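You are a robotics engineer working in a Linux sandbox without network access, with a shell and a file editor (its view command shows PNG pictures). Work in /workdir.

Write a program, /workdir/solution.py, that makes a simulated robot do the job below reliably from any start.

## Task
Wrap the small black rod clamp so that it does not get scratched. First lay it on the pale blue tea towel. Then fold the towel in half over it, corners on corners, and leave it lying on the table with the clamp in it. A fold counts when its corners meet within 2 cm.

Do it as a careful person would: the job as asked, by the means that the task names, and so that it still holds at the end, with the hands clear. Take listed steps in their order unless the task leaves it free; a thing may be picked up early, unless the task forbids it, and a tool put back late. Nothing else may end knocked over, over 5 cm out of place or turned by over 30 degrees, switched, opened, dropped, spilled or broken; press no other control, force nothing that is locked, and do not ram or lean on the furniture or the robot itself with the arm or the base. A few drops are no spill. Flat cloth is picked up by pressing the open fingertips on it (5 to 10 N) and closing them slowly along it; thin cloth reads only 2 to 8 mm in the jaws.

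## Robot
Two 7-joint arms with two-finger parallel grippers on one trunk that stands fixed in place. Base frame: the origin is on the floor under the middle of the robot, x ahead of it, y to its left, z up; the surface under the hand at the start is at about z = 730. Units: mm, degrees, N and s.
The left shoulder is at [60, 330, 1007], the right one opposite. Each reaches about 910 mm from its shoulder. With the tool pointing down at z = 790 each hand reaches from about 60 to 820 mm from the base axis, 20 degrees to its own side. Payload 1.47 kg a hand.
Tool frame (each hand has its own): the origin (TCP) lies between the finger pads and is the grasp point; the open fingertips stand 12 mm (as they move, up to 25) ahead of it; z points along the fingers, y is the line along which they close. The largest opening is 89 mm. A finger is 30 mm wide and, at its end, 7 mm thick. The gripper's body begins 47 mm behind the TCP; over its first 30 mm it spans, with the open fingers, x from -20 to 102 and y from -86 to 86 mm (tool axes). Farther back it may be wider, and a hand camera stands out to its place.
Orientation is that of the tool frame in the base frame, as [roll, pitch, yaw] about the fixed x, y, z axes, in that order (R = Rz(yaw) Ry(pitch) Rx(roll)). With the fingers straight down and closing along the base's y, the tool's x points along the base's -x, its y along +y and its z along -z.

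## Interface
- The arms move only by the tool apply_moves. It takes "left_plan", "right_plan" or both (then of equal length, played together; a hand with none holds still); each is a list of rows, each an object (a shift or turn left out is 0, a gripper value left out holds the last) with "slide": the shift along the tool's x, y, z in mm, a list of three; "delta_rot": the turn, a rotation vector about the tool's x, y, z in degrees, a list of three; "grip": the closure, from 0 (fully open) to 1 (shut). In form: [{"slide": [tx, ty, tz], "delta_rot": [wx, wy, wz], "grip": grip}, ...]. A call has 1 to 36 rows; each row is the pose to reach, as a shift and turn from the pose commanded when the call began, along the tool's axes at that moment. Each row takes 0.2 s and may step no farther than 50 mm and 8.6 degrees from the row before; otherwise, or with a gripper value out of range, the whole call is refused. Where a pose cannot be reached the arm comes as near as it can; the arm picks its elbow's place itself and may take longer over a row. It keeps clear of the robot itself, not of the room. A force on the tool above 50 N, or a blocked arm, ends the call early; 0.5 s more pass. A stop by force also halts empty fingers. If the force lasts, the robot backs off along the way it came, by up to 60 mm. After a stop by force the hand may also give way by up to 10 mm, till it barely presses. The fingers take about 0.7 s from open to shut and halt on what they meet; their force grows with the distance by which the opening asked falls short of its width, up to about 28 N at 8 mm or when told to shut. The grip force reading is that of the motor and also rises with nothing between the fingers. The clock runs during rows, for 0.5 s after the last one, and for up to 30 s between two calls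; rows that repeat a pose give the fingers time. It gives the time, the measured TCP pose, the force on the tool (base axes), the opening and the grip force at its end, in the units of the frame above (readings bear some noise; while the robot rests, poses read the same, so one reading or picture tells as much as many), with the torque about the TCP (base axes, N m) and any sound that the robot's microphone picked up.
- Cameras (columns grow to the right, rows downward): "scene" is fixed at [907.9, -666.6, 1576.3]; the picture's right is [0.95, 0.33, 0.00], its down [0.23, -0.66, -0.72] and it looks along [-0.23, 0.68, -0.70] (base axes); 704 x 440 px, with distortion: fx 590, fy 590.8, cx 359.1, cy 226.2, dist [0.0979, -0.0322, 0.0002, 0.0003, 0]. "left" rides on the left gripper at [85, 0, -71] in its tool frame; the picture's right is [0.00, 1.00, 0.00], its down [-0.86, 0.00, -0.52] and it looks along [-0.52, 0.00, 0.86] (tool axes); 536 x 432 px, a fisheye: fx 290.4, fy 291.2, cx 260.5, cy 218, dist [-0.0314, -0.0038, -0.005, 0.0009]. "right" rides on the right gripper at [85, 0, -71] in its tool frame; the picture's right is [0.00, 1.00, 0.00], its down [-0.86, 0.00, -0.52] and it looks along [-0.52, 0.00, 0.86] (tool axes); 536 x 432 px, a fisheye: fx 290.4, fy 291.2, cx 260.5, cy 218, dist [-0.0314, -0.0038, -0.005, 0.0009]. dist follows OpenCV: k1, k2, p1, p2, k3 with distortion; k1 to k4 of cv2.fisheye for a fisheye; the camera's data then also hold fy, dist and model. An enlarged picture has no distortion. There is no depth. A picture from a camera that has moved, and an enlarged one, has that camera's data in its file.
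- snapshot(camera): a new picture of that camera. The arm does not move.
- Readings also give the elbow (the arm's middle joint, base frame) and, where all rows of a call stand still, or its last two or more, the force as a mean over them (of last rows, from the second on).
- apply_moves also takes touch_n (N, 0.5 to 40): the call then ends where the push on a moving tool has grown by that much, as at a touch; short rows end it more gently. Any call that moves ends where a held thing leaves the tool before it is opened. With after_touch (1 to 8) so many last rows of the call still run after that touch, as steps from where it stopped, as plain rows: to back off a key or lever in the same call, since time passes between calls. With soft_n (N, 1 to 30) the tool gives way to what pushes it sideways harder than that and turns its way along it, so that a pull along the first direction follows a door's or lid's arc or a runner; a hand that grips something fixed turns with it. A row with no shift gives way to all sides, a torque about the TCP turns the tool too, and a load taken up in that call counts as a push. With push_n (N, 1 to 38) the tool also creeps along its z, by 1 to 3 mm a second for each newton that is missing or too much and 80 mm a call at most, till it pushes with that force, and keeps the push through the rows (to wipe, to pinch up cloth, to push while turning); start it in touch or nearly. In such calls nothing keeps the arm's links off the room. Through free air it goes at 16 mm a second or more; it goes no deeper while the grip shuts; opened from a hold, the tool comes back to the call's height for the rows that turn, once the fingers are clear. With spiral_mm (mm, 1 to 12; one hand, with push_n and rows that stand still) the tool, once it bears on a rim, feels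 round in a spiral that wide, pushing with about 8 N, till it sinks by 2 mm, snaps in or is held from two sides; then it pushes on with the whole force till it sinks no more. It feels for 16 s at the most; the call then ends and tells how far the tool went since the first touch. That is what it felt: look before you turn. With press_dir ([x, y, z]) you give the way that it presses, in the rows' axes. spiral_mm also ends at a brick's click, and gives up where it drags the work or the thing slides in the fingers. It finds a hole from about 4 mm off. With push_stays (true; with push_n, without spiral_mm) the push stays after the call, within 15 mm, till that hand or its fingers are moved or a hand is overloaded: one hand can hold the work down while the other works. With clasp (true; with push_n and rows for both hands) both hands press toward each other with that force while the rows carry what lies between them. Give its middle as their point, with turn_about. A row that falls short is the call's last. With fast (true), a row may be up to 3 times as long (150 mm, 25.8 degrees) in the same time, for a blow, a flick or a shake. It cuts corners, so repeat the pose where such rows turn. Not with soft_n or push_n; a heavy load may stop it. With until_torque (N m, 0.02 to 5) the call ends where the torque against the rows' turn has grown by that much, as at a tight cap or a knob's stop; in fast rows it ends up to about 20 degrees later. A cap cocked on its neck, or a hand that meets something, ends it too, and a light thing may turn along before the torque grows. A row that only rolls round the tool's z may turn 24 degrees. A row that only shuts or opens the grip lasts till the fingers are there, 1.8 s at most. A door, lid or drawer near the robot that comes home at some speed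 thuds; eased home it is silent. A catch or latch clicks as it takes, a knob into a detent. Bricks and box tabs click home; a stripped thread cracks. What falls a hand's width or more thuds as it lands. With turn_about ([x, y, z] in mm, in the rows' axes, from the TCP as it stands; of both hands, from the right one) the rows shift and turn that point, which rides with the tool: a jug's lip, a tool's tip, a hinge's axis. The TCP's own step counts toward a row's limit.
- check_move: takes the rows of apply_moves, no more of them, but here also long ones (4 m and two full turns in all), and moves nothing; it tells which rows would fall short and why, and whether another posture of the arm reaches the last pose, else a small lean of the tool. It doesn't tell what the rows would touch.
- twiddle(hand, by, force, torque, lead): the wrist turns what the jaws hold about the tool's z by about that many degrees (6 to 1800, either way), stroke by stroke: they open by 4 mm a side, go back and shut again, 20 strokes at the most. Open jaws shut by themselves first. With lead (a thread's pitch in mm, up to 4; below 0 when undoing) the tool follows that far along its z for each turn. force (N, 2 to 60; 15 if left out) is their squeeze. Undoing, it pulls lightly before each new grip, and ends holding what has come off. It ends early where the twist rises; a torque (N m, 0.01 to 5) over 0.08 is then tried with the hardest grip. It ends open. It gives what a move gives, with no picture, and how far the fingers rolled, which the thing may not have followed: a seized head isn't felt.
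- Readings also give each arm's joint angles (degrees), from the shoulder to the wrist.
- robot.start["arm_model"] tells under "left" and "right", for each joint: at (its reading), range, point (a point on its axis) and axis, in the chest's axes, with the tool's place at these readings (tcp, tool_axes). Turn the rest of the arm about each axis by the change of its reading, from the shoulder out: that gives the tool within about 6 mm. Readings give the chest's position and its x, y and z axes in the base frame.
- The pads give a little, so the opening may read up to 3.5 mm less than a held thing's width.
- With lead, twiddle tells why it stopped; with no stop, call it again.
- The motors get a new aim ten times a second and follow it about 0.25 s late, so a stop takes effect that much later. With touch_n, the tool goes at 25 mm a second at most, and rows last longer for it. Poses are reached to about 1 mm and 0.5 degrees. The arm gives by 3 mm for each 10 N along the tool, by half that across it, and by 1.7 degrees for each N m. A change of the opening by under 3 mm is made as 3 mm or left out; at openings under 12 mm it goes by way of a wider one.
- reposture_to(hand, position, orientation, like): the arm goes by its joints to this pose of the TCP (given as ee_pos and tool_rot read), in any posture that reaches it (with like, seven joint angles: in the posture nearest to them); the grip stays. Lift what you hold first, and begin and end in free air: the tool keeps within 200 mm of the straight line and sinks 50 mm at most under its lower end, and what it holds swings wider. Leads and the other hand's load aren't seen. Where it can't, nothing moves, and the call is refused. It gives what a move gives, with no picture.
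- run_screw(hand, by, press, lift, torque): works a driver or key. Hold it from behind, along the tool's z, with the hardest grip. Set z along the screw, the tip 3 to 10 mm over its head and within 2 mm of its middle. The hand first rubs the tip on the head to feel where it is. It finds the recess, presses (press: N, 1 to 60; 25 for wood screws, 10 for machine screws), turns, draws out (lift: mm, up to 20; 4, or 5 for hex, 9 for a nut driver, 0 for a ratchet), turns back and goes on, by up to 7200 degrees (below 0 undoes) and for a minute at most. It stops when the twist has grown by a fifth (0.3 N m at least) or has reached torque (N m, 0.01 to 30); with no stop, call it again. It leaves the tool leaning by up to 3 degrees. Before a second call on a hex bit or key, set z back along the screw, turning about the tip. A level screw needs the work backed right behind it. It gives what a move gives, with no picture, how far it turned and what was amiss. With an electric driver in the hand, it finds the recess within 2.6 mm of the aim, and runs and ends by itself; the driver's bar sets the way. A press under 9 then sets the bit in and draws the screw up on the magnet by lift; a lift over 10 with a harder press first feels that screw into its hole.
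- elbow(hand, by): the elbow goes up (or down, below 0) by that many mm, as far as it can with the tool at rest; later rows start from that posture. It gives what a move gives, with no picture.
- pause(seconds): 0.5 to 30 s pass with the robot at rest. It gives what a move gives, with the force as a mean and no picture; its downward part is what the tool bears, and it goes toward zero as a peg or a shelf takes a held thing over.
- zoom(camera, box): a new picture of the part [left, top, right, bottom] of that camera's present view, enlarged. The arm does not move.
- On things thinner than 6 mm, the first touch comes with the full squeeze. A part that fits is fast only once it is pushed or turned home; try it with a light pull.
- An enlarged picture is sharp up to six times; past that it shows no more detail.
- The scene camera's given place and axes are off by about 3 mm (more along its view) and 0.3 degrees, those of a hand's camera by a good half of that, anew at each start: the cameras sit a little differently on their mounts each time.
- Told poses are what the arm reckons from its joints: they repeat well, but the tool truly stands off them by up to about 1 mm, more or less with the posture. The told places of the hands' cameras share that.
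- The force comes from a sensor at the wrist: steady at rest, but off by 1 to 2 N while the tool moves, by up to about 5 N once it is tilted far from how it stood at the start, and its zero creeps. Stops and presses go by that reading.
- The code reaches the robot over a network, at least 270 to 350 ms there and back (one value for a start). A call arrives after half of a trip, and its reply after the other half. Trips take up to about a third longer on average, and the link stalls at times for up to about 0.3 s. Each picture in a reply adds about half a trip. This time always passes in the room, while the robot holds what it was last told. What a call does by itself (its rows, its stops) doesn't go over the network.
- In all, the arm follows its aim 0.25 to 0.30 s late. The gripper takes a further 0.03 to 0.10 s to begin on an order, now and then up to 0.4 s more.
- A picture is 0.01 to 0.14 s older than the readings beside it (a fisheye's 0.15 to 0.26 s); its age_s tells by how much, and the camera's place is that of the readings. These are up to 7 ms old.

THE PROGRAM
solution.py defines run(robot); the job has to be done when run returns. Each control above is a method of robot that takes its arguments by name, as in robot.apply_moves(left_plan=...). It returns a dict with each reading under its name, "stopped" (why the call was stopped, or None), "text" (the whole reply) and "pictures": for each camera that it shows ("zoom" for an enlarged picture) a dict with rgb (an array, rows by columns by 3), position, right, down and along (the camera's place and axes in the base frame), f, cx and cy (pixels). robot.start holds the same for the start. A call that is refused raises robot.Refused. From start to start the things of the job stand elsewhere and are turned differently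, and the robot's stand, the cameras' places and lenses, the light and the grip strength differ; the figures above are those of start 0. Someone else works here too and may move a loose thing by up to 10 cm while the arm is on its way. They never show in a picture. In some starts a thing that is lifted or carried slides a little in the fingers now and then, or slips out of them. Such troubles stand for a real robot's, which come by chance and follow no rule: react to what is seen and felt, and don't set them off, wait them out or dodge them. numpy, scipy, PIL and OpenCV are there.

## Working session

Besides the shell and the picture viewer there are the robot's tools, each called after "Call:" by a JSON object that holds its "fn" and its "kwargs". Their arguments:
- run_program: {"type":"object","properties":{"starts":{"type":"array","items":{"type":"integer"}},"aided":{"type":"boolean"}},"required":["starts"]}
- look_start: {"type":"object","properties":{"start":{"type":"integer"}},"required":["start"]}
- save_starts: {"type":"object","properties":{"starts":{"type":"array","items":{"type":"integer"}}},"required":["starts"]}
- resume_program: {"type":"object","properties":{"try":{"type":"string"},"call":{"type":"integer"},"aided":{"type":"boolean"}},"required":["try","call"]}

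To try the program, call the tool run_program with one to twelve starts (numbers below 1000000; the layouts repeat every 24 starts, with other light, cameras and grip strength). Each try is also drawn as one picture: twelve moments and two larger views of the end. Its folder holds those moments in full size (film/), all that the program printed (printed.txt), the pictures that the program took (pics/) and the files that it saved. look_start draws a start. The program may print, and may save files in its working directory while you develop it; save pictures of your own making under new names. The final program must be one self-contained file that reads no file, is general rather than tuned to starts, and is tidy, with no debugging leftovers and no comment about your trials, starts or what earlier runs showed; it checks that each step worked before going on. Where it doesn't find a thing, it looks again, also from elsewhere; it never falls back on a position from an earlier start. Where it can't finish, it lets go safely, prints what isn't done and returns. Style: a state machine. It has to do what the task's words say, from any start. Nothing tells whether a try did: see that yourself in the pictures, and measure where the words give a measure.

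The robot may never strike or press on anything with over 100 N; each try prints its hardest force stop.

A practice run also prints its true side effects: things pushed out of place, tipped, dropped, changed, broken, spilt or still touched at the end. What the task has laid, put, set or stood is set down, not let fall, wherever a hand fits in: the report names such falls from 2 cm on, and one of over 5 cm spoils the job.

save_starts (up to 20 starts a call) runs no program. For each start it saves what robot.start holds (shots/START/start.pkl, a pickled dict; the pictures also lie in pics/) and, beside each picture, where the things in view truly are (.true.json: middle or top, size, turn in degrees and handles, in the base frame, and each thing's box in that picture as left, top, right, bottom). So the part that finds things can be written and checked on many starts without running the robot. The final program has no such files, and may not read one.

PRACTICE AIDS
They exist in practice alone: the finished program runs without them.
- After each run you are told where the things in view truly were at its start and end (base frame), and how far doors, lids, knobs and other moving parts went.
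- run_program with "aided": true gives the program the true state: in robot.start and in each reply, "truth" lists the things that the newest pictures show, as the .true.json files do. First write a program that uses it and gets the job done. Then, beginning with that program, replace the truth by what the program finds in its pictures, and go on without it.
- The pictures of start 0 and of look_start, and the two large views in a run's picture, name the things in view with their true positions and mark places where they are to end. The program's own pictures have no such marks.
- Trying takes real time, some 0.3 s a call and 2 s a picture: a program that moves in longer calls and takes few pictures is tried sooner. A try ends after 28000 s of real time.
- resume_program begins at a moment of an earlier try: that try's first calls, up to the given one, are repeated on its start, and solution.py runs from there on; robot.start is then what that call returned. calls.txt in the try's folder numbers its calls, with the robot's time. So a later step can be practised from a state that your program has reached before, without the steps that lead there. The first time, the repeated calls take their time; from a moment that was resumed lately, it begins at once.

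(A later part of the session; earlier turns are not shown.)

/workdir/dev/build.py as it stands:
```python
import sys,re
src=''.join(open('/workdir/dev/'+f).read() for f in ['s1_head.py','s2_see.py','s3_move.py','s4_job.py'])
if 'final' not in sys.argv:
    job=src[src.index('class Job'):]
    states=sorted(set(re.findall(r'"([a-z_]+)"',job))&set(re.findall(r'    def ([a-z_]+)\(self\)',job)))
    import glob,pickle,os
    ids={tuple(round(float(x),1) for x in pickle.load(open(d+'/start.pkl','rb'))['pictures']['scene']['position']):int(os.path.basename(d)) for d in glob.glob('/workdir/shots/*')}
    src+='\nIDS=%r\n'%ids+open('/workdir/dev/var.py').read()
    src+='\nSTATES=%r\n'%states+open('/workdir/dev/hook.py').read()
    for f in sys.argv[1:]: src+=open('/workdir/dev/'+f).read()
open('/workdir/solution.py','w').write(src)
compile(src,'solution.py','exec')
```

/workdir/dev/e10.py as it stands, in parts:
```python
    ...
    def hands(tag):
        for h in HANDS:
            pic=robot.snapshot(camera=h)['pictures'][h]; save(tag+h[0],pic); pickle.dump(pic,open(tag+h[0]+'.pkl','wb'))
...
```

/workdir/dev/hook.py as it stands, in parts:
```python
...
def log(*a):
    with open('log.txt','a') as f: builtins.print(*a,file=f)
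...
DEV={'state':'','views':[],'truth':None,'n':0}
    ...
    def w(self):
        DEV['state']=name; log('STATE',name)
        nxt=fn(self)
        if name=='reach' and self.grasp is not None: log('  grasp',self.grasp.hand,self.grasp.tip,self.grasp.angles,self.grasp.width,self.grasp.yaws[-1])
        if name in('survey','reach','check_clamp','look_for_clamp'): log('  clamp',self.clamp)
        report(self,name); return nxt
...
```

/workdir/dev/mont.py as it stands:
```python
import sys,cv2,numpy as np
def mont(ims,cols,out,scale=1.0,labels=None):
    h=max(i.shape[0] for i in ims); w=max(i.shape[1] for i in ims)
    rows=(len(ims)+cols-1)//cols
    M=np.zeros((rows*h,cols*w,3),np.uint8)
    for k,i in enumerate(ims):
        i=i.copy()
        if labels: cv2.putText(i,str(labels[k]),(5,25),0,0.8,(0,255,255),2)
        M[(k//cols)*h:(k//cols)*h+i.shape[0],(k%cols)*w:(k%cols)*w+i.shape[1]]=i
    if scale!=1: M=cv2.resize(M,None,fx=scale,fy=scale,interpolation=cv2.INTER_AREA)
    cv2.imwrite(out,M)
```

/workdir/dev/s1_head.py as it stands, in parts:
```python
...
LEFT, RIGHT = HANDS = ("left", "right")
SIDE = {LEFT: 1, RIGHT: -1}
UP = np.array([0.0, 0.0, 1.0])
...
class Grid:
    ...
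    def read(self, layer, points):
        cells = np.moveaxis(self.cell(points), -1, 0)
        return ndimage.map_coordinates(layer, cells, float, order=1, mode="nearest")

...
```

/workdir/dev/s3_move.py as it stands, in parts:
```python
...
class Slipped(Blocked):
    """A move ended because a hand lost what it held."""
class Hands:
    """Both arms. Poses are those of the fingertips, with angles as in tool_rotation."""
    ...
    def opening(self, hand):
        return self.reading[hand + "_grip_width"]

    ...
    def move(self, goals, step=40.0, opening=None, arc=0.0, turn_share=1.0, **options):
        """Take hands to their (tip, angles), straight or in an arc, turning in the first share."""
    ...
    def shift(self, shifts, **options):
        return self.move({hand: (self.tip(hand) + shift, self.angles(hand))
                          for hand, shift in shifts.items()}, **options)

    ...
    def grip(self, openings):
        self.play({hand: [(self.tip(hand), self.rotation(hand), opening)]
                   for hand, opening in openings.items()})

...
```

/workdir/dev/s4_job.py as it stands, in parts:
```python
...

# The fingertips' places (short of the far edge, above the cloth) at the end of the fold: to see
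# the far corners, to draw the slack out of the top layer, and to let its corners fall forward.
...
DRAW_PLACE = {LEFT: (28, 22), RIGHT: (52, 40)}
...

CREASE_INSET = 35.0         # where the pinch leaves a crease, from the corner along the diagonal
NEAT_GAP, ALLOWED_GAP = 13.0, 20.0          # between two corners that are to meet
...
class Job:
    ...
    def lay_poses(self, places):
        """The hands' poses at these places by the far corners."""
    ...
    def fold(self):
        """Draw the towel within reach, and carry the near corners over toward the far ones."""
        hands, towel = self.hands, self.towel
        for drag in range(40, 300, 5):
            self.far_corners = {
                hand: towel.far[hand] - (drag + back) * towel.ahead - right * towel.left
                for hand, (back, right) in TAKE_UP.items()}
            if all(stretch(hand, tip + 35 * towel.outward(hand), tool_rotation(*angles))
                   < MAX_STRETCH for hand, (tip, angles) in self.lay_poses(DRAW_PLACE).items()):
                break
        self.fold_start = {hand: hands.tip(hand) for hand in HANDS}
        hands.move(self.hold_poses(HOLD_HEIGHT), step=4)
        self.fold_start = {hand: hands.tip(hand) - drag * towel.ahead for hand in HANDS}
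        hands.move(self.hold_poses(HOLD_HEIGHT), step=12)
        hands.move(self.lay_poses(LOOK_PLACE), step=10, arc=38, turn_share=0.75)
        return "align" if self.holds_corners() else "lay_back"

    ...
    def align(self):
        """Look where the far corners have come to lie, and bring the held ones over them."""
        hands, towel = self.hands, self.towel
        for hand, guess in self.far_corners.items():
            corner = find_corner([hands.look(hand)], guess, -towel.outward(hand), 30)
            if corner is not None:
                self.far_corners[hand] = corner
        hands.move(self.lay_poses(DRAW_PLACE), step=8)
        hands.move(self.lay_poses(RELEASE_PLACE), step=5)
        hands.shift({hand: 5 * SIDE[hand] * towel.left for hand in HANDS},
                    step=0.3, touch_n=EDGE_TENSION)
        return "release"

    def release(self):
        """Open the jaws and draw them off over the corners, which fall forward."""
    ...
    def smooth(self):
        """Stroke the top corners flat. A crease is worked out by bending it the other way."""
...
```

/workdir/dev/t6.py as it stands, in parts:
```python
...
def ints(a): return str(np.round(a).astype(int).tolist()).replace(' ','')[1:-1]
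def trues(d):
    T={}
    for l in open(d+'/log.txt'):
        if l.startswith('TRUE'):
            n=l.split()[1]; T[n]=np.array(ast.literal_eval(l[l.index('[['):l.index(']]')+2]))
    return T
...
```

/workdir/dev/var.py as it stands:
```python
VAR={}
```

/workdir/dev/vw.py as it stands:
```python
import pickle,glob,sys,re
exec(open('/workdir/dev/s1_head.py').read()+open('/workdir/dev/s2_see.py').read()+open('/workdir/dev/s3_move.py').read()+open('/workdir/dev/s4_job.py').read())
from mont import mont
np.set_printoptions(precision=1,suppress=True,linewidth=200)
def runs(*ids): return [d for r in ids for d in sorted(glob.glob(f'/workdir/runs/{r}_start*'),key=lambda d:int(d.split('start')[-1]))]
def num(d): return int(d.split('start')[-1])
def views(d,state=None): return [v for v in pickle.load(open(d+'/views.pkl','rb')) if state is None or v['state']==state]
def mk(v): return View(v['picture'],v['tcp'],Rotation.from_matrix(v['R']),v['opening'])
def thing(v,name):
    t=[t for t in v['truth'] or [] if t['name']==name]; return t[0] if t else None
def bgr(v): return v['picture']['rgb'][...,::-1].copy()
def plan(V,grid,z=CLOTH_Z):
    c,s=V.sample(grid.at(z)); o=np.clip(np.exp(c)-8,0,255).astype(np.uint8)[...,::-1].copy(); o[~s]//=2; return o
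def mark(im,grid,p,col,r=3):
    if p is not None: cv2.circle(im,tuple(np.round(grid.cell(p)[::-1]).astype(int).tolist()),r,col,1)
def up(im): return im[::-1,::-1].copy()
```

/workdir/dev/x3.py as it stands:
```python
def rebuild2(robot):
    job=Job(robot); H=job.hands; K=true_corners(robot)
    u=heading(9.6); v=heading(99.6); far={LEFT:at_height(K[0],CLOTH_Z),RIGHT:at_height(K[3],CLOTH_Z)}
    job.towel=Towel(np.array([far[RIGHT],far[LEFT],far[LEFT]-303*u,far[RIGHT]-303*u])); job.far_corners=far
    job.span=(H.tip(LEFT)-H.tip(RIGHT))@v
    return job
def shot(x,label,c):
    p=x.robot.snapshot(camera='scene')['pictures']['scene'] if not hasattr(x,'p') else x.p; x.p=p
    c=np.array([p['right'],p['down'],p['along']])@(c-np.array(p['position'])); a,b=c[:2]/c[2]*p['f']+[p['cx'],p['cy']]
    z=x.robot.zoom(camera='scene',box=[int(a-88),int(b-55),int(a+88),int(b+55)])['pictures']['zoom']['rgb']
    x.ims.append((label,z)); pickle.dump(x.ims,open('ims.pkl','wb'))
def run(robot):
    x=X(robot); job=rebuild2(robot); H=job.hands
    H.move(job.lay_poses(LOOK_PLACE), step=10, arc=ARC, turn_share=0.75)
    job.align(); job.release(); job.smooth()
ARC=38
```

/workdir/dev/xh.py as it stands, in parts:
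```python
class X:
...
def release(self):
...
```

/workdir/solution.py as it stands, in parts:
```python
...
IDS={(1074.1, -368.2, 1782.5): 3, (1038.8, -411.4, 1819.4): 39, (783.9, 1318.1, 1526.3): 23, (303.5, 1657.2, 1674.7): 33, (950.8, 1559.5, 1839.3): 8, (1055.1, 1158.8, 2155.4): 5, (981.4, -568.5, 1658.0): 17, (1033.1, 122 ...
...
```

Call:
{"fn": "run_program", "kwargs": {"starts": [2,6,10,14,17,24,31,33,34,35,37,39], "aided": true}}

```text
start 2: the program ran to its end; ended at 232 s after 132 calls; force stops 0; side effects: none; picture: runs/071_start2/film.png
truly, at the start (base frame, mm): rod clamp middle [347.0, 319.0, 742.0], turned 28.0 degrees; tea towel middle [549.0, -51.0, 731.0], its own corners [[678.0, 129.0, 731.0], [380.0, 79.0, 731.0], [425.0, -222.0, 731.0], [723.0, -171.0, 731.0]], 100% lying open; tea table top top [665.0, 300.0, 730.0], turned -90.0 degrees; mug middle [470.0, 369.0, 777.0], turned -140.0 degrees; mug middle [650.0, 439.0, 777.0], turned -100.0 degrees; mug middle [500.0, 539.0, 777.0], turned 180.0 degrees
truly, at the end (base frame, mm): rod clamp middle [563.0, -48.0, 743.0], turned -83.0 degrees; tea towel middle [575.0, -55.0, 735.0], its own corners [[628.0, 100.0, 731.0], [633.0, 90.0, 735.0], [641.0, -193.0, 732.0], [649.0, -187.0, 731.0]], 50% lying open; tea table top top [665.0, 300.0, 730.0], turned -90.0 degrees; mug middle [470.0, 369.0, 777.0], turned -140.0 degrees; mug middle [650.0, 439.0, 777.0], turned -100.0 degrees; flask cup middle [850.0, 400.0, 962.0], turned -90.0 degrees; vacuum flask middle [850.0, 400.0, 856.0], turned -90.0 degrees
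truly, parts that move: kettle lid turns from 0 (shut) to 82 (open) degrees: -0 at the start, -0 to -0 on the way, -0 at the end; kettle switch turns from 0 (shut) to 14 (open) degrees: 0 at the start, 0 to 0 on the way, 0 at the end
aim 0,0,0|0,1,0|3,3,0|2,-1,0 w [2.4, 2.0] fold 4,-11,0|-5,-5,0 align 0,-2,0|-1,-1,0 held -48,20,40|-2,2,25 T 2 release -30,-38,25|-10,4,6 smooth -6,-22,12|-9,-1,1 smooth 3,-11,4|-9,-5,1 The corners meet within 10 mm (left) and 7 mm (right).
The clamp is wrapped.

start 6: the program ran to its end; ended at 185 s after 101 calls; force stops 0; side effects: none; picture: runs/071_start6/film.png
truly, at the start (base frame, mm): rod clamp middle [436.0, 205.0, 742.0], turned 155.0 degrees; tea towel middle [549.0, -1.0, 731.0], its own corners [[678.0, 179.0, 731.0], [380.0, 129.0, 731.0], [425.0, -172.0, 731.0], [723.0, -121.0, 731.0]], 100% lying open; tea table top top [665.0, 350.0, 730.0], turned -90.0 degrees; mug middle [569.0, 380.0, 777.0], turned -140.0 degrees; mug middle [599.0, 550.0, 777.0], turned 180.0 degrees; mug middle [749.0, 450.0, 777.0], turned -100.0 degrees; flask cup middle [850.0, 450.0, 962.0], turned -90.0 degrees; vacuum flask middle [850.0, 450.0, 856.0], turned -90.0 degrees
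truly, at the end (base frame, mm): tea towel middle [575.0, 7.0, 735.0], its own corners [[626.0, 159.0, 731.0], [622.0, 159.0, 735.0], [659.0, -127.0, 731.0], [657.0, -134.0, 731.0]], 52% lying open; tea table top top [665.0, 350.0, 730.0], turned -90.0 degrees; mug middle [569.0, 380.0, 777.0], turned -140.0 degrees; mug middle [749.0, 450.0, 777.0], turned -100.0 degrees; vacuum flask middle [850.0, 450.0, 856.0], turned -90.0 degrees; flask cup middle [850.0, 450.0, 962.0], turned -90.0 degrees; mug middle [599.0, 550.0, 777.0], turned 180.0 degrees
truly, parts that move: kettle lid turns from 0 (shut) to 82 (open) degrees: -0 at the start, -0 to -0 on the way, -0 at the end; kettle switch turns from 0 (shut) to 14 (open) degrees: 0 at the start, 0 to 0 on the way, 0 at the end; water cooler cold paddle turns from 0 (shut) to 22 (open) degrees: -0 at the start, -0 to -0 on the way, -0 at the end
aim 1,0,0|-1,1,0|1,1,0|1,-1,0 w [2.5, 2.0] fold 1,-3,0|-2,-1,0 align 2,-1,0|-4,0,0 held -47,16,41|-3,1,24 T 5 release -32,-24,25|3,7,0 smooth -4,1,4|3,7,0 The corners meet within 10 mm (left) and 8 mm (right).
The clamp is wrapped.

start 10: the program ran to its end; ended at 226 s after 116 calls; force stops 0; side effects: none; picture: runs/071_start10/film.png
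truly, at the start (base frame, mm): rod clamp middle [576.0, 151.0, 742.0], turned -166.0 degrees; tea towel middle [649.0, -101.0, 731.0], its own corners [[778.0, 79.0, 731.0], [480.0, 29.0, 731.0], [525.0, -272.0, 731.0], [823.0, -221.0, 731.0]], 100% lying open; tea table top top [765.0, 250.0, 730.0], turned -90.0 degrees; mug middle [453.0, 280.0, 777.0], turned -140.0 degrees; mug middle [633.0, 350.0, 777.0], turned -100.0 degrees; mug middle [483.0, 450.0, 777.0], turned 180.0 degrees
truly, at the end (base frame, mm): tea towel middle [585.0, -115.0, 735.0], its own corners [[642.0, 40.0, 731.0], [642.0, 31.0, 733.0], [665.0, -250.0, 733.0], [669.0, -254.0, 731.0]], 51% lying open; tea table top top [765.0, 250.0, 730.0], turned -90.0 degrees; mug middle [453.0, 280.0, 777.0], turned -140.0 degrees; mug middle [633.0, 350.0, 777.0], turned -100.0 degrees; mug middle [483.0, 450.0, 777.0], turned 180.0 degrees
truly, parts that move: kettle lid turns from 0 (shut) to 82 (open) degrees: -0 at the start, -0 to -0 on the way, -0 at the end; kettle switch turns from 0 (shut) to 14 (open) degrees: 0 at the start, 0 to 0 on the way, 0 at the end
lay_down: a hand lost its hold
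aim 0,-1,0|-1,1,0|2,3,0|-1,3,0 w [2.4, 2.0] fold 3,-8,0|-2,-7,0 align 1,2,0|-1,-1,0 held -48,19,40|-3,2,23 T 2 release -31,-35,25|-6,5,2 smooth -2,-9,2|-3,5,2 The corners meet within 3 mm (left) and 7 mm (right).
The clamp is wrapped.

start 14: the program ran to its end; ended at 213 s after 116 calls; force stops 0; side effects: none; picture: runs/071_start14/film.png
truly, at the start (base frame, mm): rod clamp middle [370.0, 155.0, 742.0], turned -110.0 degrees; tea towel middle [599.0, -51.0, 731.0], its own corners [[728.0, 129.0, 731.0], [430.0, 79.0, 731.0], [475.0, -222.0, 731.0], [773.0, -171.0, 731.0]], 100% lying open; tea table top top [715.0, 300.0, 730.0], turned -90.0 degrees; mug middle [562.0, 330.0, 777.0], turned -140.0 degrees
truly, at the end (base frame, mm): rod clamp middle [572.0, -46.0, 743.0], turned -84.0 degrees; tea towel middle [586.0, -57.0, 735.0], its own corners [[643.0, 93.0, 731.0], [648.0, 84.0, 732.0], [658.0, -196.0, 733.0], [667.0, -196.0, 731.0]], 51% lying open; tea table top top [715.0, 300.0, 730.0], turned -90.0 degrees; mug middle [562.0, 330.0, 777.0], turned -140.0 degrees; mug middle [743.0, 400.0, 777.0], turned -100.0 degrees; vacuum flask middle [900.0, 400.0, 856.0], turned -90.0 degrees; flask cup middle [900.0, 400.0, 962.0], turned -90.0 degrees; mug middle [592.0, 500.0, 777.0], turned 180.0 degrees
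truly, parts that move: kettle switch turns from 0 (shut) to 14 (open) degrees: 0 at the start, 0 to 0 on the way, 0 at the end; kettle lid turns from 0 (shut) to 82 (open) degrees: -0 at the start, -0 to -0 on the way, -0 at the end
aim -1,0,0|0,0,0|1,2,0|0,1,0 w [2.4, 1.9] fold 5,-8,0|-2,-6,0 align 1,1,0|-1,-1,0 held -49,18,40|-2,2,25 T 3 release -28,-38,25|-10,2,2 smooth 1,-18,4|-8,1,2 smooth 3,-10,1|-9,1,2 The corners meet within 1 mm (left) and 10 mm (right).
The clamp is wrapped.

start 17: the program ran to its end; ended at 203 s after 109 calls; force stops 0; side effects: none; picture: runs/071_start17/film.png
truly, at the start (base frame, mm): rod clamp middle [441.0, 254.0, 742.0], turned 114.0 degrees; tea towel middle [599.0, -51.0, 731.0], its own corners [[728.0, 129.0, 731.0], [430.0, 79.0, 731.0], [475.0, -222.0, 731.0], [773.0, -171.0, 731.0]], 100% lying open; tea table top top [715.0, 300.0, 730.0], turned -90.0 degrees; mug middle [520.0, 447.0, 777.0], turned -140.0 degrees; water cooler cold paddle middle [835.0, -595.0, 801.0], turned to -0.0 degrees (shut 0.0, open 22.0)
truly, at the end (base frame, mm): rod clamp middle [571.0, -46.0, 743.0], turned 97.0 degrees; tea towel middle [585.0, -52.0, 735.0], its own corners [[634.0, 104.0, 731.0], [633.0, 99.0, 735.0], [668.0, -188.0, 733.0], [672.0, -188.0, 731.0]], 51% lying open; tea table top top [715.0, 300.0, 730.0], turned -90.0 degrees; mug middle [520.0, 447.0, 777.0], turned -140.0 degrees; vacuum flask middle [900.0, 400.0, 856.0], turned -90.0 degrees; flask cup middle [900.0, 400.0, 962.0], turned -90.0 degrees
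truly, parts that move: water cooler cold paddle turns from 0 (shut) to 22 (open) degrees: -0 at the start, -0 to -0 on the way, -0 at the end; kettle switch turns from 0 (shut) to 14 (open) degrees: 0 at the start, 0 to 0 on the way, 0 at the end; kettle lid turns from 0 (shut) to 82 (open) degrees: -0 at the start, -0 to -0 on the way, -0 at the end
aim 0,0,0|-2,1,0|-1,0,0|0,0,0 w [2.3, 2.0] fold 2,1,0|2,0,0 align 2,1,0|1,-2,0 held -51,19,40|-3,2,22 T 4 release -27,-27,23|-8,23,34 smooth -2,-5,4|-4,1,2 The corners meet within 11 mm (left) and 3 mm (right).
The clamp is wrapped.

start 24: the program ran to its end; ended at 182 s after 101 calls; force stops 0; side effects: none; picture: runs/071_start24/film.png
truly, at the start (base frame, mm): rod clamp middle [397.0, -37.0, 742.0], turned -14.0 degrees; tea towel middle [599.0, -51.0, 731.0], its own corners [[728.0, 129.0, 731.0], [430.0, 79.0, 731.0], [475.0, -222.0, 731.0], [773.0, -171.0, 731.0]], 100% lying open; tea table top top [715.0, 300.0, 730.0], turned -90.0 degrees; mug middle [443.0, 330.0, 777.0], turned -140.0 degrees; mug middle [623.0, 400.0, 777.0], turned -100.0 degrees; mug middle [473.0, 500.0, 777.0], turned 180.0 degrees; flask cup middle [900.0, 400.0, 962.0], turned -90.0 degrees; vacuum flask middle [900.0, 400.0, 856.0], turned -90.0 degrees
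truly, at the end (base frame, mm): rod clamp middle [569.0, -48.0, 743.0], turned -83.0 degrees; tea towel middle [586.0, -51.0, 735.0], its own corners [[637.0, 100.0, 731.0], [634.0, 100.0, 733.0], [671.0, -186.0, 731.0], [666.0, -192.0, 731.0]], 51% lying open; tea table top top [715.0, 300.0, 730.0], turned -90.0 degrees; mug middle [443.0, 330.0, 777.0], turned -140.0 degrees; mug middle [623.0, 400.0, 777.0], turned -100.0 degrees; flask cup middle [900.0, 400.0, 962.0], turned -90.0 degrees; vacuum flask middle [900.0, 400.0, 856.0], turned -90.0 degrees; mug middle [473.0, 500.0, 777.0], turned 180.0 degrees
truly, parts that move: kettle switch turns from 0 (shut) to 14 (open) degrees: 0 at the start, 0 to 0 on the way, 0 at the end; kettle lid turns from 0 (shut) to 82 (open) degrees: -0 at the start, -0 to -0 on the way, -0 at the end
aim 0,1,0|0,0,0|0,2,0|0,2,0 w [2.3, 2.0] fold 2,-4,0|-1,-3,0 align 0,-2,0|-5,1,0 held -45,16,40|-3,3,24 T 5 release -29,-27,25|5,5,0 smooth -3,1,2|6,5,0 The corners meet within 8 mm (left) and 10 mm (right).
The clamp is wrapped.

start 31: the program ran to its end; ended at 188 s after 101 calls; force stops 0; side effects: none; picture: runs/071_start31/film.png
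truly, at the start (base frame, mm): rod clamp middle [550.0, 234.0, 742.0], turned -143.0 degrees; tea towel middle [649.0, -1.0, 731.0], its own corners [[778.0, 179.0, 731.0], [480.0, 129.0, 731.0], [525.0, -172.0, 731.0], [823.0, -121.0, 731.0]], 100% lying open; tea table top top [765.0, 350.0, 730.0], turned -90.0 degrees; mug middle [640.0, 380.0, 777.0], turned -140.0 degrees; mug middle [670.0, 550.0, 777.0], turned 180.0 degrees
truly, at the end (base frame, mm): tea towel middle [579.0, -17.0, 735.0], its own corners [[635.0, 134.0, 731.0], [631.0, 134.0, 733.0], [666.0, -146.0, 732.0], [661.0, -158.0, 731.0]], 51% lying open; tea table top top [765.0, 350.0, 730.0], turned -90.0 degrees; mug middle [640.0, 380.0, 777.0], turned -140.0 degrees; mug middle [820.0, 450.0, 777.0], turned -100.0 degrees; mug middle [670.0, 550.0, 777.0], turned 180.0 degrees
truly, parts that move: kettle lid turns from 0 (shut) to 82 (open) degrees: -0 at the start, -0 to -0 on the way, -0 at the end; kettle switch turns from 0 (shut) to 14 (open) degrees: 0 at the start, 0 to 0 on the way, 0 at the end
aim -1,1,0|0,0,0|-1,0,0|6,0,0 w [2.3, 2.0] fold 10,-9,0|-7,-8,0 align -1,-2,0|1,1,0 held -50,21,40|-2,2,24 T 4 release -32,-27,26|6,10,1 smooth -4,1,2|7,11,1 The corners meet within 11 mm (left) and 14 mm (right).
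The clamp is wrapped.

start 33: the program ran to its end; ended at 189 s after 101 calls; force stops 0; side effects: none; picture: runs/071_start33/film.png
truly, at the start (base frame, mm): rod clamp middle [477.0, 218.0, 742.0], turned -4.0 degrees; tea towel middle [599.0, -1.0, 731.0], its own corners [[728.0, 179.0, 731.0], [430.0, 129.0, 731.0], [475.0, -172.0, 731.0], [773.0, -121.0, 731.0]], 100% lying open; tea table top top [715.0, 350.0, 730.0], turned -90.0 degrees; mug middle [553.0, 380.0, 777.0], turned -140.0 degrees; mug middle [583.0, 550.0, 777.0], turned 180.0 degrees; mug middle [733.0, 450.0, 777.0], turned -100.0 degrees
truly, at the end (base frame, mm): tea towel middle [585.0, -1.0, 735.0], its own corners [[636.0, 150.0, 731.0], [635.0, 152.0, 734.0], [667.0, -136.0, 732.0], [667.0, -142.0, 731.0]], 51% lying open; tea table top top [715.0, 350.0, 730.0], turned -90.0 degrees; mug middle [553.0, 380.0, 777.0], turned -140.0 degrees; mug middle [733.0, 450.0, 777.0], turned -100.0 degrees; mug middle [583.0, 550.0, 777.0], turned 180.0 degrees; flask cup middle [900.0, 450.0, 962.0], turned -90.0 degrees; vacuum flask middle [900.0, 450.0, 856.0], turned -90.0 degrees
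truly, parts that move: kettle switch turns from 0 (shut) to 14 (open) degrees: 0 at the start, 0 to 0 on the way, 0 at the end; kettle lid turns from 0 (shut) to 82 (open) degrees: -0 at the start, -0 to -0 on the way, -0 at the end
aim 0,1,0|-1,1,0|-2,2,0|-2,2,0 w [2.3, 2.0] fold 3,-3,0|1,-3,0 align 1,0,0|-2,-3,0 held -48,17,40|-3,1,25 T 5 release -31,-26,24|1,5,2 smooth -1,2,3|1,6,1 The corners meet within 8 mm (left) and 7 mm (right).
The clamp is wrapped.

start 34: the program ran to its end; ended at 192 s after 101 calls; force stops 0; side effects: none; picture: runs/071_start34/film.png
truly, at the start (base frame, mm): rod clamp middle [576.0, 151.0, 742.0], turned -166.0 degrees; tea towel middle [649.0, -101.0, 731.0], its own corners [[778.0, 79.0, 731.0], [480.0, 29.0, 731.0], [525.0, -272.0, 731.0], [823.0, -221.0, 731.0]], 100% lying open; tea table top top [765.0, 250.0, 730.0], turned -90.0 degrees; mug middle [453.0, 280.0, 777.0], turned -140.0 degrees; mug middle [633.0, 350.0, 777.0], turned -100.0 degrees; mug middle [483.0, 450.0, 777.0], turned 180.0 degrees
truly, at the end (base frame, mm): tea towel middle [587.0, -115.0, 735.0], its own corners [[642.0, 38.0, 731.0], [642.0, 31.0, 733.0], [673.0, -243.0, 731.0], [668.0, -255.0, 731.0]], 51% lying open; tea table top top [765.0, 250.0, 730.0], turned -90.0 degrees; mug middle [453.0, 280.0, 777.0], turned -140.0 degrees; mug middle [633.0, 350.0, 777.0], turned -100.0 degrees; mug middle [483.0, 450.0, 777.0], turned 180.0 degrees
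truly, parts that move: kettle lid turns from 0 (shut) to 82 (open) degrees: -0 at the start, -0 to -0 on the way, -0 at the end; kettle switch turns from 0 (shut) to 14 (open) degrees: 0 at the start, 0 to 0 on the way, 0 at the end
aim 0,0,0|-1,0,0|5,1,0|4,-3,0 w [2.5, 2.5] fold 6,-8,0|-2,-4,0 align 0,-1,0|-1,0,0 held -50,21,40|-1,0,19 T 4 release -30,-32,24|5,12,0 smooth -1,-7,2|7,11,0 The corners meet within 11 mm (left) and 11 mm (right).
The clamp is wrapped.

start 35: the program ran to its end; ended at 199 s after 113 calls; force stops 0; side effects: none; picture: runs/071_start35/film.png
truly, at the start (base frame, mm): rod clamp middle [455.0, 461.0, 742.0], turned 152.0 degrees; tea towel middle [649.0, -51.0, 731.0], its own corners [[778.0, 129.0, 731.0], [480.0, 79.0, 731.0], [525.0, -221.0, 731.0], [823.0, -171.0, 731.0]], 100% lying open; tea table top top [765.0, 300.0, 730.0], turned -90.0 degrees; mug middle [570.0, 419.0, 777.0], turned -140.0 degrees
truly, at the end (base frame, mm): tea towel middle [584.0, -61.0, 735.0], its own corners [[635.0, 94.0, 731.0], [636.0, 90.0, 733.0], [668.0, -191.0, 733.0], [669.0, -199.0, 731.0]], 51% lying open; tea table top top [765.0, 300.0, 730.0], turned -90.0 degrees; mug middle [570.0, 419.0, 777.0], turned -140.0 degrees; mug middle [750.0, 489.0, 777.0], turned -100.0 degrees
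truly, parts that move: kettle lid turns from 0 (shut) to 82 (open) degrees: -0 at the start, -0 to -0 on the way, -0 at the end; kettle switch turns from 0 (shut) to 14 (open) degrees: 0 at the start, 0 to 0 on the way, 0 at the end
lay_down: a hand lost its hold
aim 0,1,0|0,0,0|2,3,0|1,0,0 w [2.4, 2.0] fold -3,-3,0|0,0,0 align 0,-3,0|-4,-3,0 held -46,21,41|-2,1,23 T 3 release -26,-29,24|0,9,2 smooth 0,-4,2|0,8,2 The corners meet within 9 mm (left) and 10 mm (right).
The clamp is wrapped.

start 37: the program ran to its end; ended at 201 s after 109 calls; force stops 0; side effects: none; picture: runs/071_start37/film.png
truly, at the start (base frame, mm): rod clamp middle [401.0, 284.0, 742.0], turned -1.0 degrees; tea towel middle [599.0, -51.0, 731.0], its own corners [[728.0, 129.0, 731.0], [430.0, 79.0, 731.0], [475.0, -222.0, 731.0], [773.0, -171.0, 731.0]], 100% lying open; tea table top top [715.0, 300.0, 730.0], turned -90.0 degrees; mug middle [520.0, 299.0, 777.0], turned -140.0 degrees; mug middle [700.0, 369.0, 777.0], turned -100.0 degrees; mug middle [550.0, 469.0, 777.0], turned 180.0 degrees; flask cup middle [900.0, 400.0, 962.0], turned -90.0 degrees; vacuum flask middle [900.0, 400.0, 856.0], turned -90.0 degrees
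truly, at the end (base frame, mm): tea towel middle [590.0, -57.0, 735.0], its own corners [[648.0, 95.0, 731.0], [646.0, 88.0, 733.0], [671.0, -190.0, 731.0], [669.0, -199.0, 731.0]], 51% lying open; tea table top top [715.0, 300.0, 730.0], turned -90.0 degrees; mug middle [520.0, 299.0, 777.0], turned -140.0 degrees; mug middle [700.0, 369.0, 777.0], turned -100.0 degrees; mug middle [550.0, 469.0, 777.0], turned 180.0 degrees; vacuum flask middle [900.0, 400.0, 856.0], turned -90.0 degrees; flask cup middle [900.0, 400.0, 962.0], turned -90.0 degrees
truly, parts that move: kettle switch turns from 0 (shut) to 14 (open) degrees: 0 at the start, 0 to 0 on the way, 0 at the end; kettle lid turns from 0 (shut) to 82 (open) degrees: -0 at the start, -0 to -0 on the way, -0 at the end
aim 0,1,0|1,0,0|9,5,0|-1,0,0 w [2.4, 2.0] fold 2,-15,0|-2,-8,0 align -1,-1,0|-2,0,0 held -48,21,40|-4,4,24 T 4 release -29,-26,24|3,9,3 smooth -3,-7,2|4,9,0 The corners meet within 9 mm (left) and 10 mm (right).
The clamp is wrapped.

start 39: the program ran to its end; ended at 195 s after 101 calls; force stops 0; side effects: none; picture: runs/071_start39/film.png
truly, at the start (base frame, mm): rod clamp middle [690.0, 260.0, 742.0], turned -171.0 degrees; tea towel middle [599.0, -101.0, 731.0], its own corners [[728.0, 79.0, 731.0], [430.0, 29.0, 731.0], [475.0, -272.0, 731.0], [773.0, -221.0, 731.0]], 100% lying open; tea table top top [715.0, 250.0, 730.0], turned -90.0 degrees; kettle switch middle [724.0, 632.0, 768.0], turned to 0.0 degrees (shut 0.0, open 14.0); kettle lid middle [821.0, 684.0, 945.0], turned to -0.0 degrees (shut 0.0, open 82.0); mug middle [550.0, 506.0, 777.0], turned 180.0 degrees; kettle middle [820.0, 656.0, 844.0], turned -90.0 degrees; kettle base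 middle [820.0, 688.0, 741.0], turned -90.0 degrees; mug middle [700.0, 405.0, 777.0], turned -100.0 degrees; mug middle [520.0, 335.0, 777.0], turned -140.0 degrees
truly, at the end (base frame, mm): tea towel middle [583.0, -102.0, 735.0], its own corners [[636.0, 52.0, 731.0], [634.0, 49.0, 733.0], [666.0, -237.0, 733.0], [668.0, -242.0, 731.0]], 51% lying open; tea table top top [715.0, 250.0, 730.0], turned -90.0 degrees; mug middle [520.0, 335.0, 777.0], turned -140.0 degrees; mug middle [700.0, 405.0, 777.0], turned -100.0 degrees; flask cup middle [900.0, 350.0, 962.0], turned -90.0 degrees; vacuum flask middle [900.0, 350.0, 856.0], turned -90.0 degrees
truly, parts that move: kettle switch turns from 0 (shut) to 14 (open) degrees: 0 at the start, 0 to 0 on the way, 0 at the end; kettle lid turns from 0 (shut) to 82 (open) degrees: -0 at the start, -0 to -0 on the way, -0 at the end
aim -1,0,0|0,1,0|3,2,0|1,-1,0 w [2.4, 2.0] fold -2,-3,0|-2,-1,0 align 0,-1,0|-4,-2,0 held -46,19,40|-2,2,23 T 3 release -29,-27,24|-1,5,2 smooth -2,-3,2|-1,5,2 The corners meet within 11 mm (left) and 7 mm (right).
The clamp is wrapped.
```

```bash
cd /workdir/dev && python3 - <<'E'
from t6 import *
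for d in runs('054','071'):
    L=open(d+'/log.txt').read().split('\n'); i=max(k for k,l in enumerate(L) if "'touch_n': 3.0" in l)
    F=lambda l:re.search(r'F \[(.*?)\]',l).group(1).split(',')[1]
    T=trues(d); m=re.search(r'row (\d+) \((\w)',L[i])
    tips=[np.array(re.search(r'\[(.*?)\]',L[i+k]).group(1).split(),float) for k in (1,2)]
    print(d[-11:].replace('start',''),m.groups() if m else None,'F',F(L[i-2]),F(L[i-1]),'->',F(L[i+1]),F(L[i+2]),'span',round((tips[0]-tips[1])@v),'tipL',ints(B@(tips[0]-T['align'][0])),'cornerL',ints(B@(T['align'][1]-tips[0])),'rel',ints(B@(T['release'][1]-tips[0])))
E
```

```text
054_10 ('17', 'l') F  -2.9  2.9 ->  -3.8  3.3 span 255 tipL -34,-29,10 cornerL -6,-10,-1 rel 7,-7,15
054_13 ('15', 'l') F  -4.0  4.1 ->  -3.6  4.0 span 253 tipL -32,-26,10 cornerL -7,-8,-2 rel 6,3,14
054_14 ('15', 'r') F  -0.9  0.7 ->  -2.6  2.3 span 258 tipL -34,-24,11 cornerL -9,-10,-2 rel 3,-4,14
054_15 ('17', 'r') F  -4.2  4.0 ->  -4.2  3.9 span 258 tipL -31,-27,11 cornerL -8,-11,-1 rel 9,-5,16
054_20 ('15', 'l') F  -3.8  3.5 ->  -3.7  3.6 span 257 tipL -31,-27,10 cornerL -7,-11,-1 rel 5,1,13
054_23 ('17', 'r') F  -3.5  3.9 ->  -2.8  3.4 span 257 tipL -32,-26,10 cornerL -6,-10,0 rel 1,-2,13
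054_25 ('17', 'l') F  -4.7  5.1 ->  -4.2  4.7 span 257 tipL -31,-26,11 cornerL -7,-10,-1 rel 4,2,12
054_27 ('17', 'l') F  -3.1  2.2 ->  -3.5  3.3 span 260 tipL -30,-25,10 cornerL -7,-12,-2 rel 9,-5,16
054_29 ('17', 'l') F  -2.5  2.2 ->  -3.0  2.9 span 258 tipL -31,-27,10 cornerL -9,-11,0 rel 6,-5,16
054_32 ('16', 'l') F  -3.3  3.9 ->  -3.4  3.7 span 254 tipL -31,-27,10 cornerL -9,-9,-1 rel 7,-1,15
054_35 ('17', 'l') F  -2.5  2.5 ->  -2.8  2.9 span 257 tipL -31,-25,10 cornerL -6,-10,-2 rel 5,1,14
054_36 ('17', 'l') F  -4.5  4.5 ->  -3.7  4.1 span 256 tipL -31,-27,11 cornerL -7,-11,-1 rel 1,0,14
/071_2 ('17', 'l') F  -1.5  1.7 ->  -2.5  2.4 span 256 tipL -32,-25,11 cornerL -9,-10,-2 rel 3,-13,14
/071_6 None F  -3.1  2.2 ->  -5.5  4.7 span 260 tipL -33,-26,10 cornerL -9,-11,-1 rel 1,2,15
071_10 ('15', 'r') F  -2.3  1.7 ->  -2.9  2.4 span 255 tipL -33,-28,11 cornerL -9,-9,-1 rel 2,-8,14
071_14 ('17', 'l') F  -2.2  1.3 ->  -2.9  2.7 span 257 tipL -32,-26,11 cornerL -9,-10,-3 rel 4,-11,14
071_17 ('15', 'r') F  -2.3  2.6 ->  -3.0  3.5 span 254 tipL -33,-29,10 cornerL -7,-9,-2 rel 7,3,13
071_24 None F  -3.1  2.5 ->  -5.0  5.0 span 261 tipL -31,-25,11 cornerL -8,-10,-1 rel 2,-2,14
071_31 ('15', 'l') F  -4.6  4.2 ->  -3.8  3.5 span 253 tipL -32,-27,11 cornerL -11,-9,-1 rel 0,0,15
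071_33 None F  -2.7  2.6 ->  -4.9  5.1 span 260 tipL -32,-26,10 cornerL -7,-10,0 rel 1,-1,14
071_34 ('17', 'r') F  -4.0  4.1 ->  -3.8  4.1 span 252 tipL -31,-27,12 cornerL -9,-9,0 rel 2,-4,12
071_35 ('17', 'r') F  -3.8  3.3 ->  -3.6  3.3 span 257 tipL -31,-26,11 cornerL -7,-9,-1 rel 4,-3,13
071_37 ('15', 'r') F  -4.5  5.0 ->  -3.7  4.5 span 253 tipL -33,-27,10 cornerL -8,-10,0 rel 5,0,14
071_39 ('16', 'l') F  -3.5  3.6 ->  -3.1  3.2 span 255 tipL -31,-28,11 cornerL -6,-9,-1 rel 3,2,13
```

```bash
cd /workdir/dev && for r in 071_start2 071_start14; do t=$(grep "'touch_n': 3.0" ../runs/$r/log.txt | tail -1 | sed 's/.* t \([0-9.]*\) .*/\1/'); grep " $t s" ../runs/$r/calls.txt; done
cat > xt.py <<'E'
def run(robot):
    x=X(robot); job=rebuild2(robot); H=job.hands; t=job.towel
    P=lambda: (np.array(H.reading['right_force'])-H.reading['left_force'])@t.left/2
    p=P(); s=np.clip((5-p)/0.25,0,16)
    H.shift({h:SIDE[h]*s/2*t.left for h in HANDS},step=2); print(round(p,1),round(s),round(P(),1),end=' ')
    job.release(); job.smooth()
E
python3 build.py xh.py x3.py xt.py
```

```text
79 144.6 s apply_moves
71 141.7 s apply_moves
```

Call:
{"fn": "resume_program", "kwargs": {"try": "071_start2", "call": 78, "aided": true}}

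```text
start 2: the program ran to its end; ended at 176 s after 22 calls; force stops 0; side effects: none; picture: runs/072_start2/film.png
truly, at the start (base frame, mm): rod clamp middle [347.0, 319.0, 742.0], turned 28.0 degrees; tea towel middle [549.0, -51.0, 731.0], its own corners [[678.0, 129.0, 731.0], [380.0, 79.0, 731.0], [425.0, -222.0, 731.0], [723.0, -171.0, 731.0]], 100% lying open; tea table top top [665.0, 300.0, 730.0], turned -90.0 degrees; mug middle [470.0, 369.0, 777.0], turned -140.0 degrees; mug middle [650.0, 439.0, 777.0], turned -100.0 degrees; mug middle [500.0, 539.0, 777.0], turned 180.0 degrees
truly, at the end (base frame, mm): rod clamp middle [562.0, -46.0, 743.0], turned -83.0 degrees; tea towel middle [575.0, -53.0, 735.0], its own corners [[637.0, 110.0, 731.0], [633.0, 86.0, 753.0], [648.0, -196.0, 732.0], [658.0, -191.0, 731.0]], 51% lying open; tea table top top [665.0, 300.0, 730.0], turned -90.0 degrees; mug middle [470.0, 369.0, 777.0], turned -140.0 degrees; mug middle [650.0, 439.0, 777.0], turned -100.0 degrees; vacuum flask middle [850.0, 400.0, 856.0], turned -90.0 degrees; flask cup middle [850.0, 400.0, 962.0], turned -90.0 degrees
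truly, parts that move: kettle lid turns from 0 (shut) to 82 (open) degrees: -0 at the start, -0 to -0 on the way, -0 at the end; kettle switch turns from 0 (shut) to 14 (open) degrees: 0 at the start, 0 to 0 on the way, 0 at the end; water cooler cold paddle turns from 0 (shut) to 22 (open) degrees: -0 at the start, -0 to -0 on the way, -0 at the end
1.6 14 5.3 release -29,-38,25|-11,6,7 smooth -8,-23,22|-11,-3,1
```

Call:
{"fn": "resume_program", "kwargs": {"try": "071_start14", "call": 70, "aided": true}}

```text
start 14: the program ran to its end; ended at 175 s after 22 calls; force stops 0; side effects: none; picture: runs/073_start14/film.png
truly, at the start (base frame, mm): rod clamp middle [370.0, 155.0, 742.0], turned -110.0 degrees; tea towel middle [599.0, -51.0, 731.0], its own corners [[728.0, 129.0, 731.0], [430.0, 79.0, 731.0], [475.0, -222.0, 731.0], [773.0, -171.0, 731.0]], 100% lying open; tea table top top [715.0, 300.0, 730.0], turned -90.0 degrees; mug middle [562.0, 330.0, 777.0], turned -140.0 degrees
truly, at the end (base frame, mm): rod clamp middle [571.0, -48.0, 743.0], turned -83.0 degrees; tea towel middle [585.0, -58.0, 735.0], its own corners [[644.0, 97.0, 731.0], [649.0, 78.0, 736.0], [658.0, -198.0, 733.0], [668.0, -197.0, 731.0]], 52% lying open; tea table top top [715.0, 300.0, 730.0], turned -90.0 degrees; mug middle [562.0, 330.0, 777.0], turned -140.0 degrees; mug middle [743.0, 400.0, 777.0], turned -100.0 degrees; mug middle [592.0, 500.0, 777.0], turned 180.0 degrees; vacuum flask middle [900.0, 400.0, 856.0], turned -90.0 degrees
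truly, parts that move: kettle switch turns from 0 (shut) to 14 (open) degrees: 0 at the start, 0 to 0 on the way, 0 at the end; kettle lid turns from 0 (shut) to 82 (open) degrees: -0 at the start, -0 to -0 on the way, -0 at the end; water cooler cold paddle turns from 0 (shut) to 22 (open) degrees: -0 at the start, -0 to -0 on the way, -0 at the end
1.7 13 5.2 release -31,-37,25|-12,1,2 smooth 2,-20,5|-10,1,2
```

```bash
cd /workdir/dev && python3 - <<'E'
s=open('s4_job.py').read()
a=s.index("# The fingertips' places (short"); b=s.index('CREASE_INSET =')
s=s[:a]+'''# The fingertips' places (short of the far edge, above the cloth) at the end of the fold: first
# to see the far corners, then to let the held corners fall forward onto them.
LOOK_PLACE = {LEFT: (58, 28), RIGHT: (75, 38)}
LAY_PLACE = {LEFT: (28, 22), RIGHT: (52, 40)}
LAY_SPREAD = 14.0           # how much further apart the hands are there: the edge stays taut
LAY_OFFSET = 7.0            # how far their middle is right of the towel's
LEFT_DESCENT = 12.0         # the left hand comes down by this before it opens
LEFT_FLAP = 38.5            # how far beyond its fingertips the left corner comes to lie

'''+s[b:]
s=s.replace('self.lay_poses(DRAW_PLACE).items()','self.lay_poses(LAY_PLACE).items()')
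a=s.index("        hands.move(self.lay_poses(DRAW_PLACE), step=8)"); b=s.index('        return "release"\n\n    def release')
s=s[:a]+'''        hands.move(self.lay_poses(LAY_PLACE), step=8)
        hands.shift({LEFT: -LEFT_DESCENT * UP}, step=4)
'''+s[b:]
open('s4_job.py','w').write(s)
E
cat > xf.py <<'E'
_move=Hands.move
FAULT={3:(RIGHT,7),8:(LEFT,14),11:(RIGHT,17)}
_p=Hands.play
def run(robot,_run=run):
    k=IDS.get(tuple(round(float(x),1) for x in robot.start["pictures"]["scene"]["position"]))
    todo=[FAULT[k]]
    def play(self,ways,**kw):
        if DEV['state']=='fold' and len(ways[LEFT])>=18 and todo:
            h,n=todo.pop(); _p(self,{a:w[:n] for a,w in ways.items()})
            self.grip({h:25}); self.shift({h:UP*30}); self.grip({h:0}); self.shift({h:-UP*30}); print('FAULT',h,self.opening(h))
            raise Slipped('left the tool')
        return _p(self,ways,**kw)
    Hands.play=play
    _run(robot)
E
python3 build.py xf.py
```

```text
(no output)
```

Call:
{"fn": "run_program", "kwargs": {"starts": [3,8,11], "aided": true}}

```text
start 3: the program ran to its end; ended at 142 s after 70 calls; force stops 0; side effects: tea towel is still touched; picture: runs/074_start3/film.png
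truly, at the start (base frame, mm): rod clamp middle [763.0, 228.0, 742.0], turned 135.0 degrees; tea towel middle [649.0, -1.0, 731.0], its own corners [[778.0, 179.0, 731.0], [480.0, 129.0, 731.0], [525.0, -172.0, 731.0], [823.0, -121.0, 731.0]], 100% lying open; tea table top top [765.0, 350.0, 730.0], turned -90.0 degrees; mug middle [506.0, 380.0, 777.0], turned -140.0 degrees; mug middle [686.0, 450.0, 777.0], turned -100.0 degrees; mug middle [536.0, 550.0, 777.0], turned 180.0 degrees
truly, at the end (base frame, mm): rod clamp middle [568.0, -9.0, 743.0], turned 98.0 degrees; tea towel middle [525.0, -21.0, 751.0], its own corners [[639.0, 151.0, 731.0], [444.0, 87.0, 797.0], [463.0, -160.0, 827.0], [667.0, -151.0, 731.0]], 71% lying open; tea table top top [765.0, 350.0, 730.0], turned -90.0 degrees; mug middle [506.0, 380.0, 777.0], turned -140.0 degrees; mug middle [686.0, 450.0, 777.0], turned -100.0 degrees
truly, parts that move: kettle lid turns from 0 (shut) to 82 (open) degrees: -0 at the start, -0 to -0 on the way, -0 at the end; kettle switch turns from 0 (shut) to 14 (open) degrees: 0 at the start, 0 to 0 on the way, 0 at the end
aim 0,0,0|0,-1,0|-4,0,0|3,-1,0 w [2.4, 2.0]     self.grip({h:25}); self.shift({h:UP*30}); self.grip({h:0}); self.shift({h:-UP*30}); print('FAULT',h,self.opening(h))
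    ~~~~~~~~~^^^^^^^^
  File "solution.py", line 508, in grip
    self.play({hand: [(self.tip(hand), self.rotation(hand), opening)]
    ~~~~~~~~~^^^^^^^^^^^^^^^^^^^^^^^^^^^^^^^^^^^^^^^^^^^^^^^^^^^^^^^^
               for hand, opening in openings.items()})
               ^^^^^^^^^^^^^^^^^^^^^^^^^^^^^^^^^^^^^^^
  File "solution.py", line 1074, in play
    if DEV['state']=='fold' and len(ways[LEFT])>=18 and todo:
                                    ~~~~^^^^^^
KeyError: 'left'

start 8: the program ran to its end; ended at 256 s after 148 calls; force stops 0; side effects: none; picture: runs/074_start8/film.png
truly, at the start (base frame, mm): rod clamp middle [372.0, 387.0, 742.0], turned -91.0 degrees; tea towel middle [599.0, -1.0, 731.0], its own corners [[728.0, 179.0, 731.0], [430.0, 129.0, 731.0], [475.0, -172.0, 731.0], [773.0, -121.0, 731.0]], 100% lying open; tea table top top [715.0, 350.0, 730.0], turned -90.0 degrees; mug middle [520.0, 421.0, 777.0], turned -140.0 degrees; mug middle [700.0, 491.0, 777.0], turned -100.0 degrees; mug middle [550.0, 591.0, 777.0], turned 180.0 degrees; flask cup middle [900.0, 450.0, 962.0], turned -90.0 degrees; vacuum flask middle [900.0, 450.0, 856.0], turned -90.0 degrees
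truly, at the end (base frame, mm): rod clamp middle [566.0, 6.0, 743.0], turned -81.0 degrees; tea towel middle [521.0, -24.0, 733.0], its own corners [[630.0, 163.0, 731.0], [544.0, 33.0, 756.0], [387.0, -177.0, 752.0], [669.0, -139.0, 731.0]], 78% lying open; tea table top top [715.0, 350.0, 730.0], turned -90.0 degrees; mug middle [520.0, 421.0, 777.0], turned -140.0 degrees; mug middle [550.0, 591.0, 777.0], turned 180.0 degrees
truly, parts that move: kettle switch turns from 0 (shut) to 14 (open) degrees: 0 at the start, 0 to 0 on the way, 0 at the end; kettle lid turns from 0 (shut) to 82 (open) degrees: -0 at the start, -0 to -0 on the way, -0 at the end
aim -1,0,0|1,1,0|2,0,0|1,1,0 w [2.2, 1.9] FAULT left 0.0
fold: a hand lost its hold
survey: no open towel in sight
survey: no open towel in sight
survey: no open towel in sight
Not done: the towel is not folded in half over the clamp.

start 11: the program ran to its end; ended at 147 s after 70 calls; force stops 0; side effects: tea towel is still touched; picture: runs/074_start11/film.png
truly, at the start (base frame, mm): rod clamp middle [455.0, 461.0, 742.0], turned 152.0 degrees; tea towel middle [649.0, -51.0, 731.0], its own corners [[778.0, 129.0, 731.0], [480.0, 79.0, 731.0], [525.0, -222.0, 731.0], [823.0, -171.0, 731.0]], 100% lying open; tea table top top [765.0, 300.0, 730.0], turned -90.0 degrees; mug middle [570.0, 419.0, 777.0], turned -140.0 degrees
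truly, at the end (base frame, mm): rod clamp middle [573.0, -55.0, 743.0], turned 99.0 degrees; tea towel middle [559.0, -65.0, 746.0], its own corners [[642.0, 104.0, 731.0], [549.0, 50.0, 777.0], [565.0, -195.0, 807.0], [671.0, -199.0, 731.0]], 60% lying open; tea table top top [765.0, 300.0, 730.0], turned -90.0 degrees; mug middle [570.0, 419.0, 777.0], turned -140.0 degrees
truly, parts that move: kettle lid turns from 0 (shut) to 82 (open) degrees: -0 at the start, -0 to -0 on the way, -0 at the end; kettle switch turns from 0 (shut) to 14 (open) degrees: 0 at the start, 0 to 0 on the way, 0 at the end
aim -1,0,0|0,0,0|-3,-5,0|-2,5,0 w [2.4, 2.4]     self.grip({h:25}); self.shift({h:UP*30}); self.grip({h:0}); self.shift({h:-UP*30}); print('FAULT',h,self.opening(h))
    ~~~~~~~~~^^^^^^^^
  File "solution.py", line 508, in grip
    self.play({hand: [(self.tip(hand), self.rotation(hand), opening)]
    ~~~~~~~~~^^^^^^^^^^^^^^^^^^^^^^^^^^^^^^^^^^^^^^^^^^^^^^^^^^^^^^^^
               for hand, opening in openings.items()})
               ^^^^^^^^^^^^^^^^^^^^^^^^^^^^^^^^^^^^^^^
  File "solution.py", line 1074, in play
    if DEV['state']=='fold' and len(ways[LEFT])>=18 and todo:
                                    ~~~~^^^^^^
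KeyError: 'left'
```

```bash
cd /workdir/dev && cat > t12.py <<'E'
from vw import *
d=runs('074')[1]
vs=views(d,'survey')[-10:]
mont([bgr(vs[k]) for k in (3,6,7,8)],4,'../v/a.png',0.75)
E
python3 t12.py
```

```text
(no output)
```

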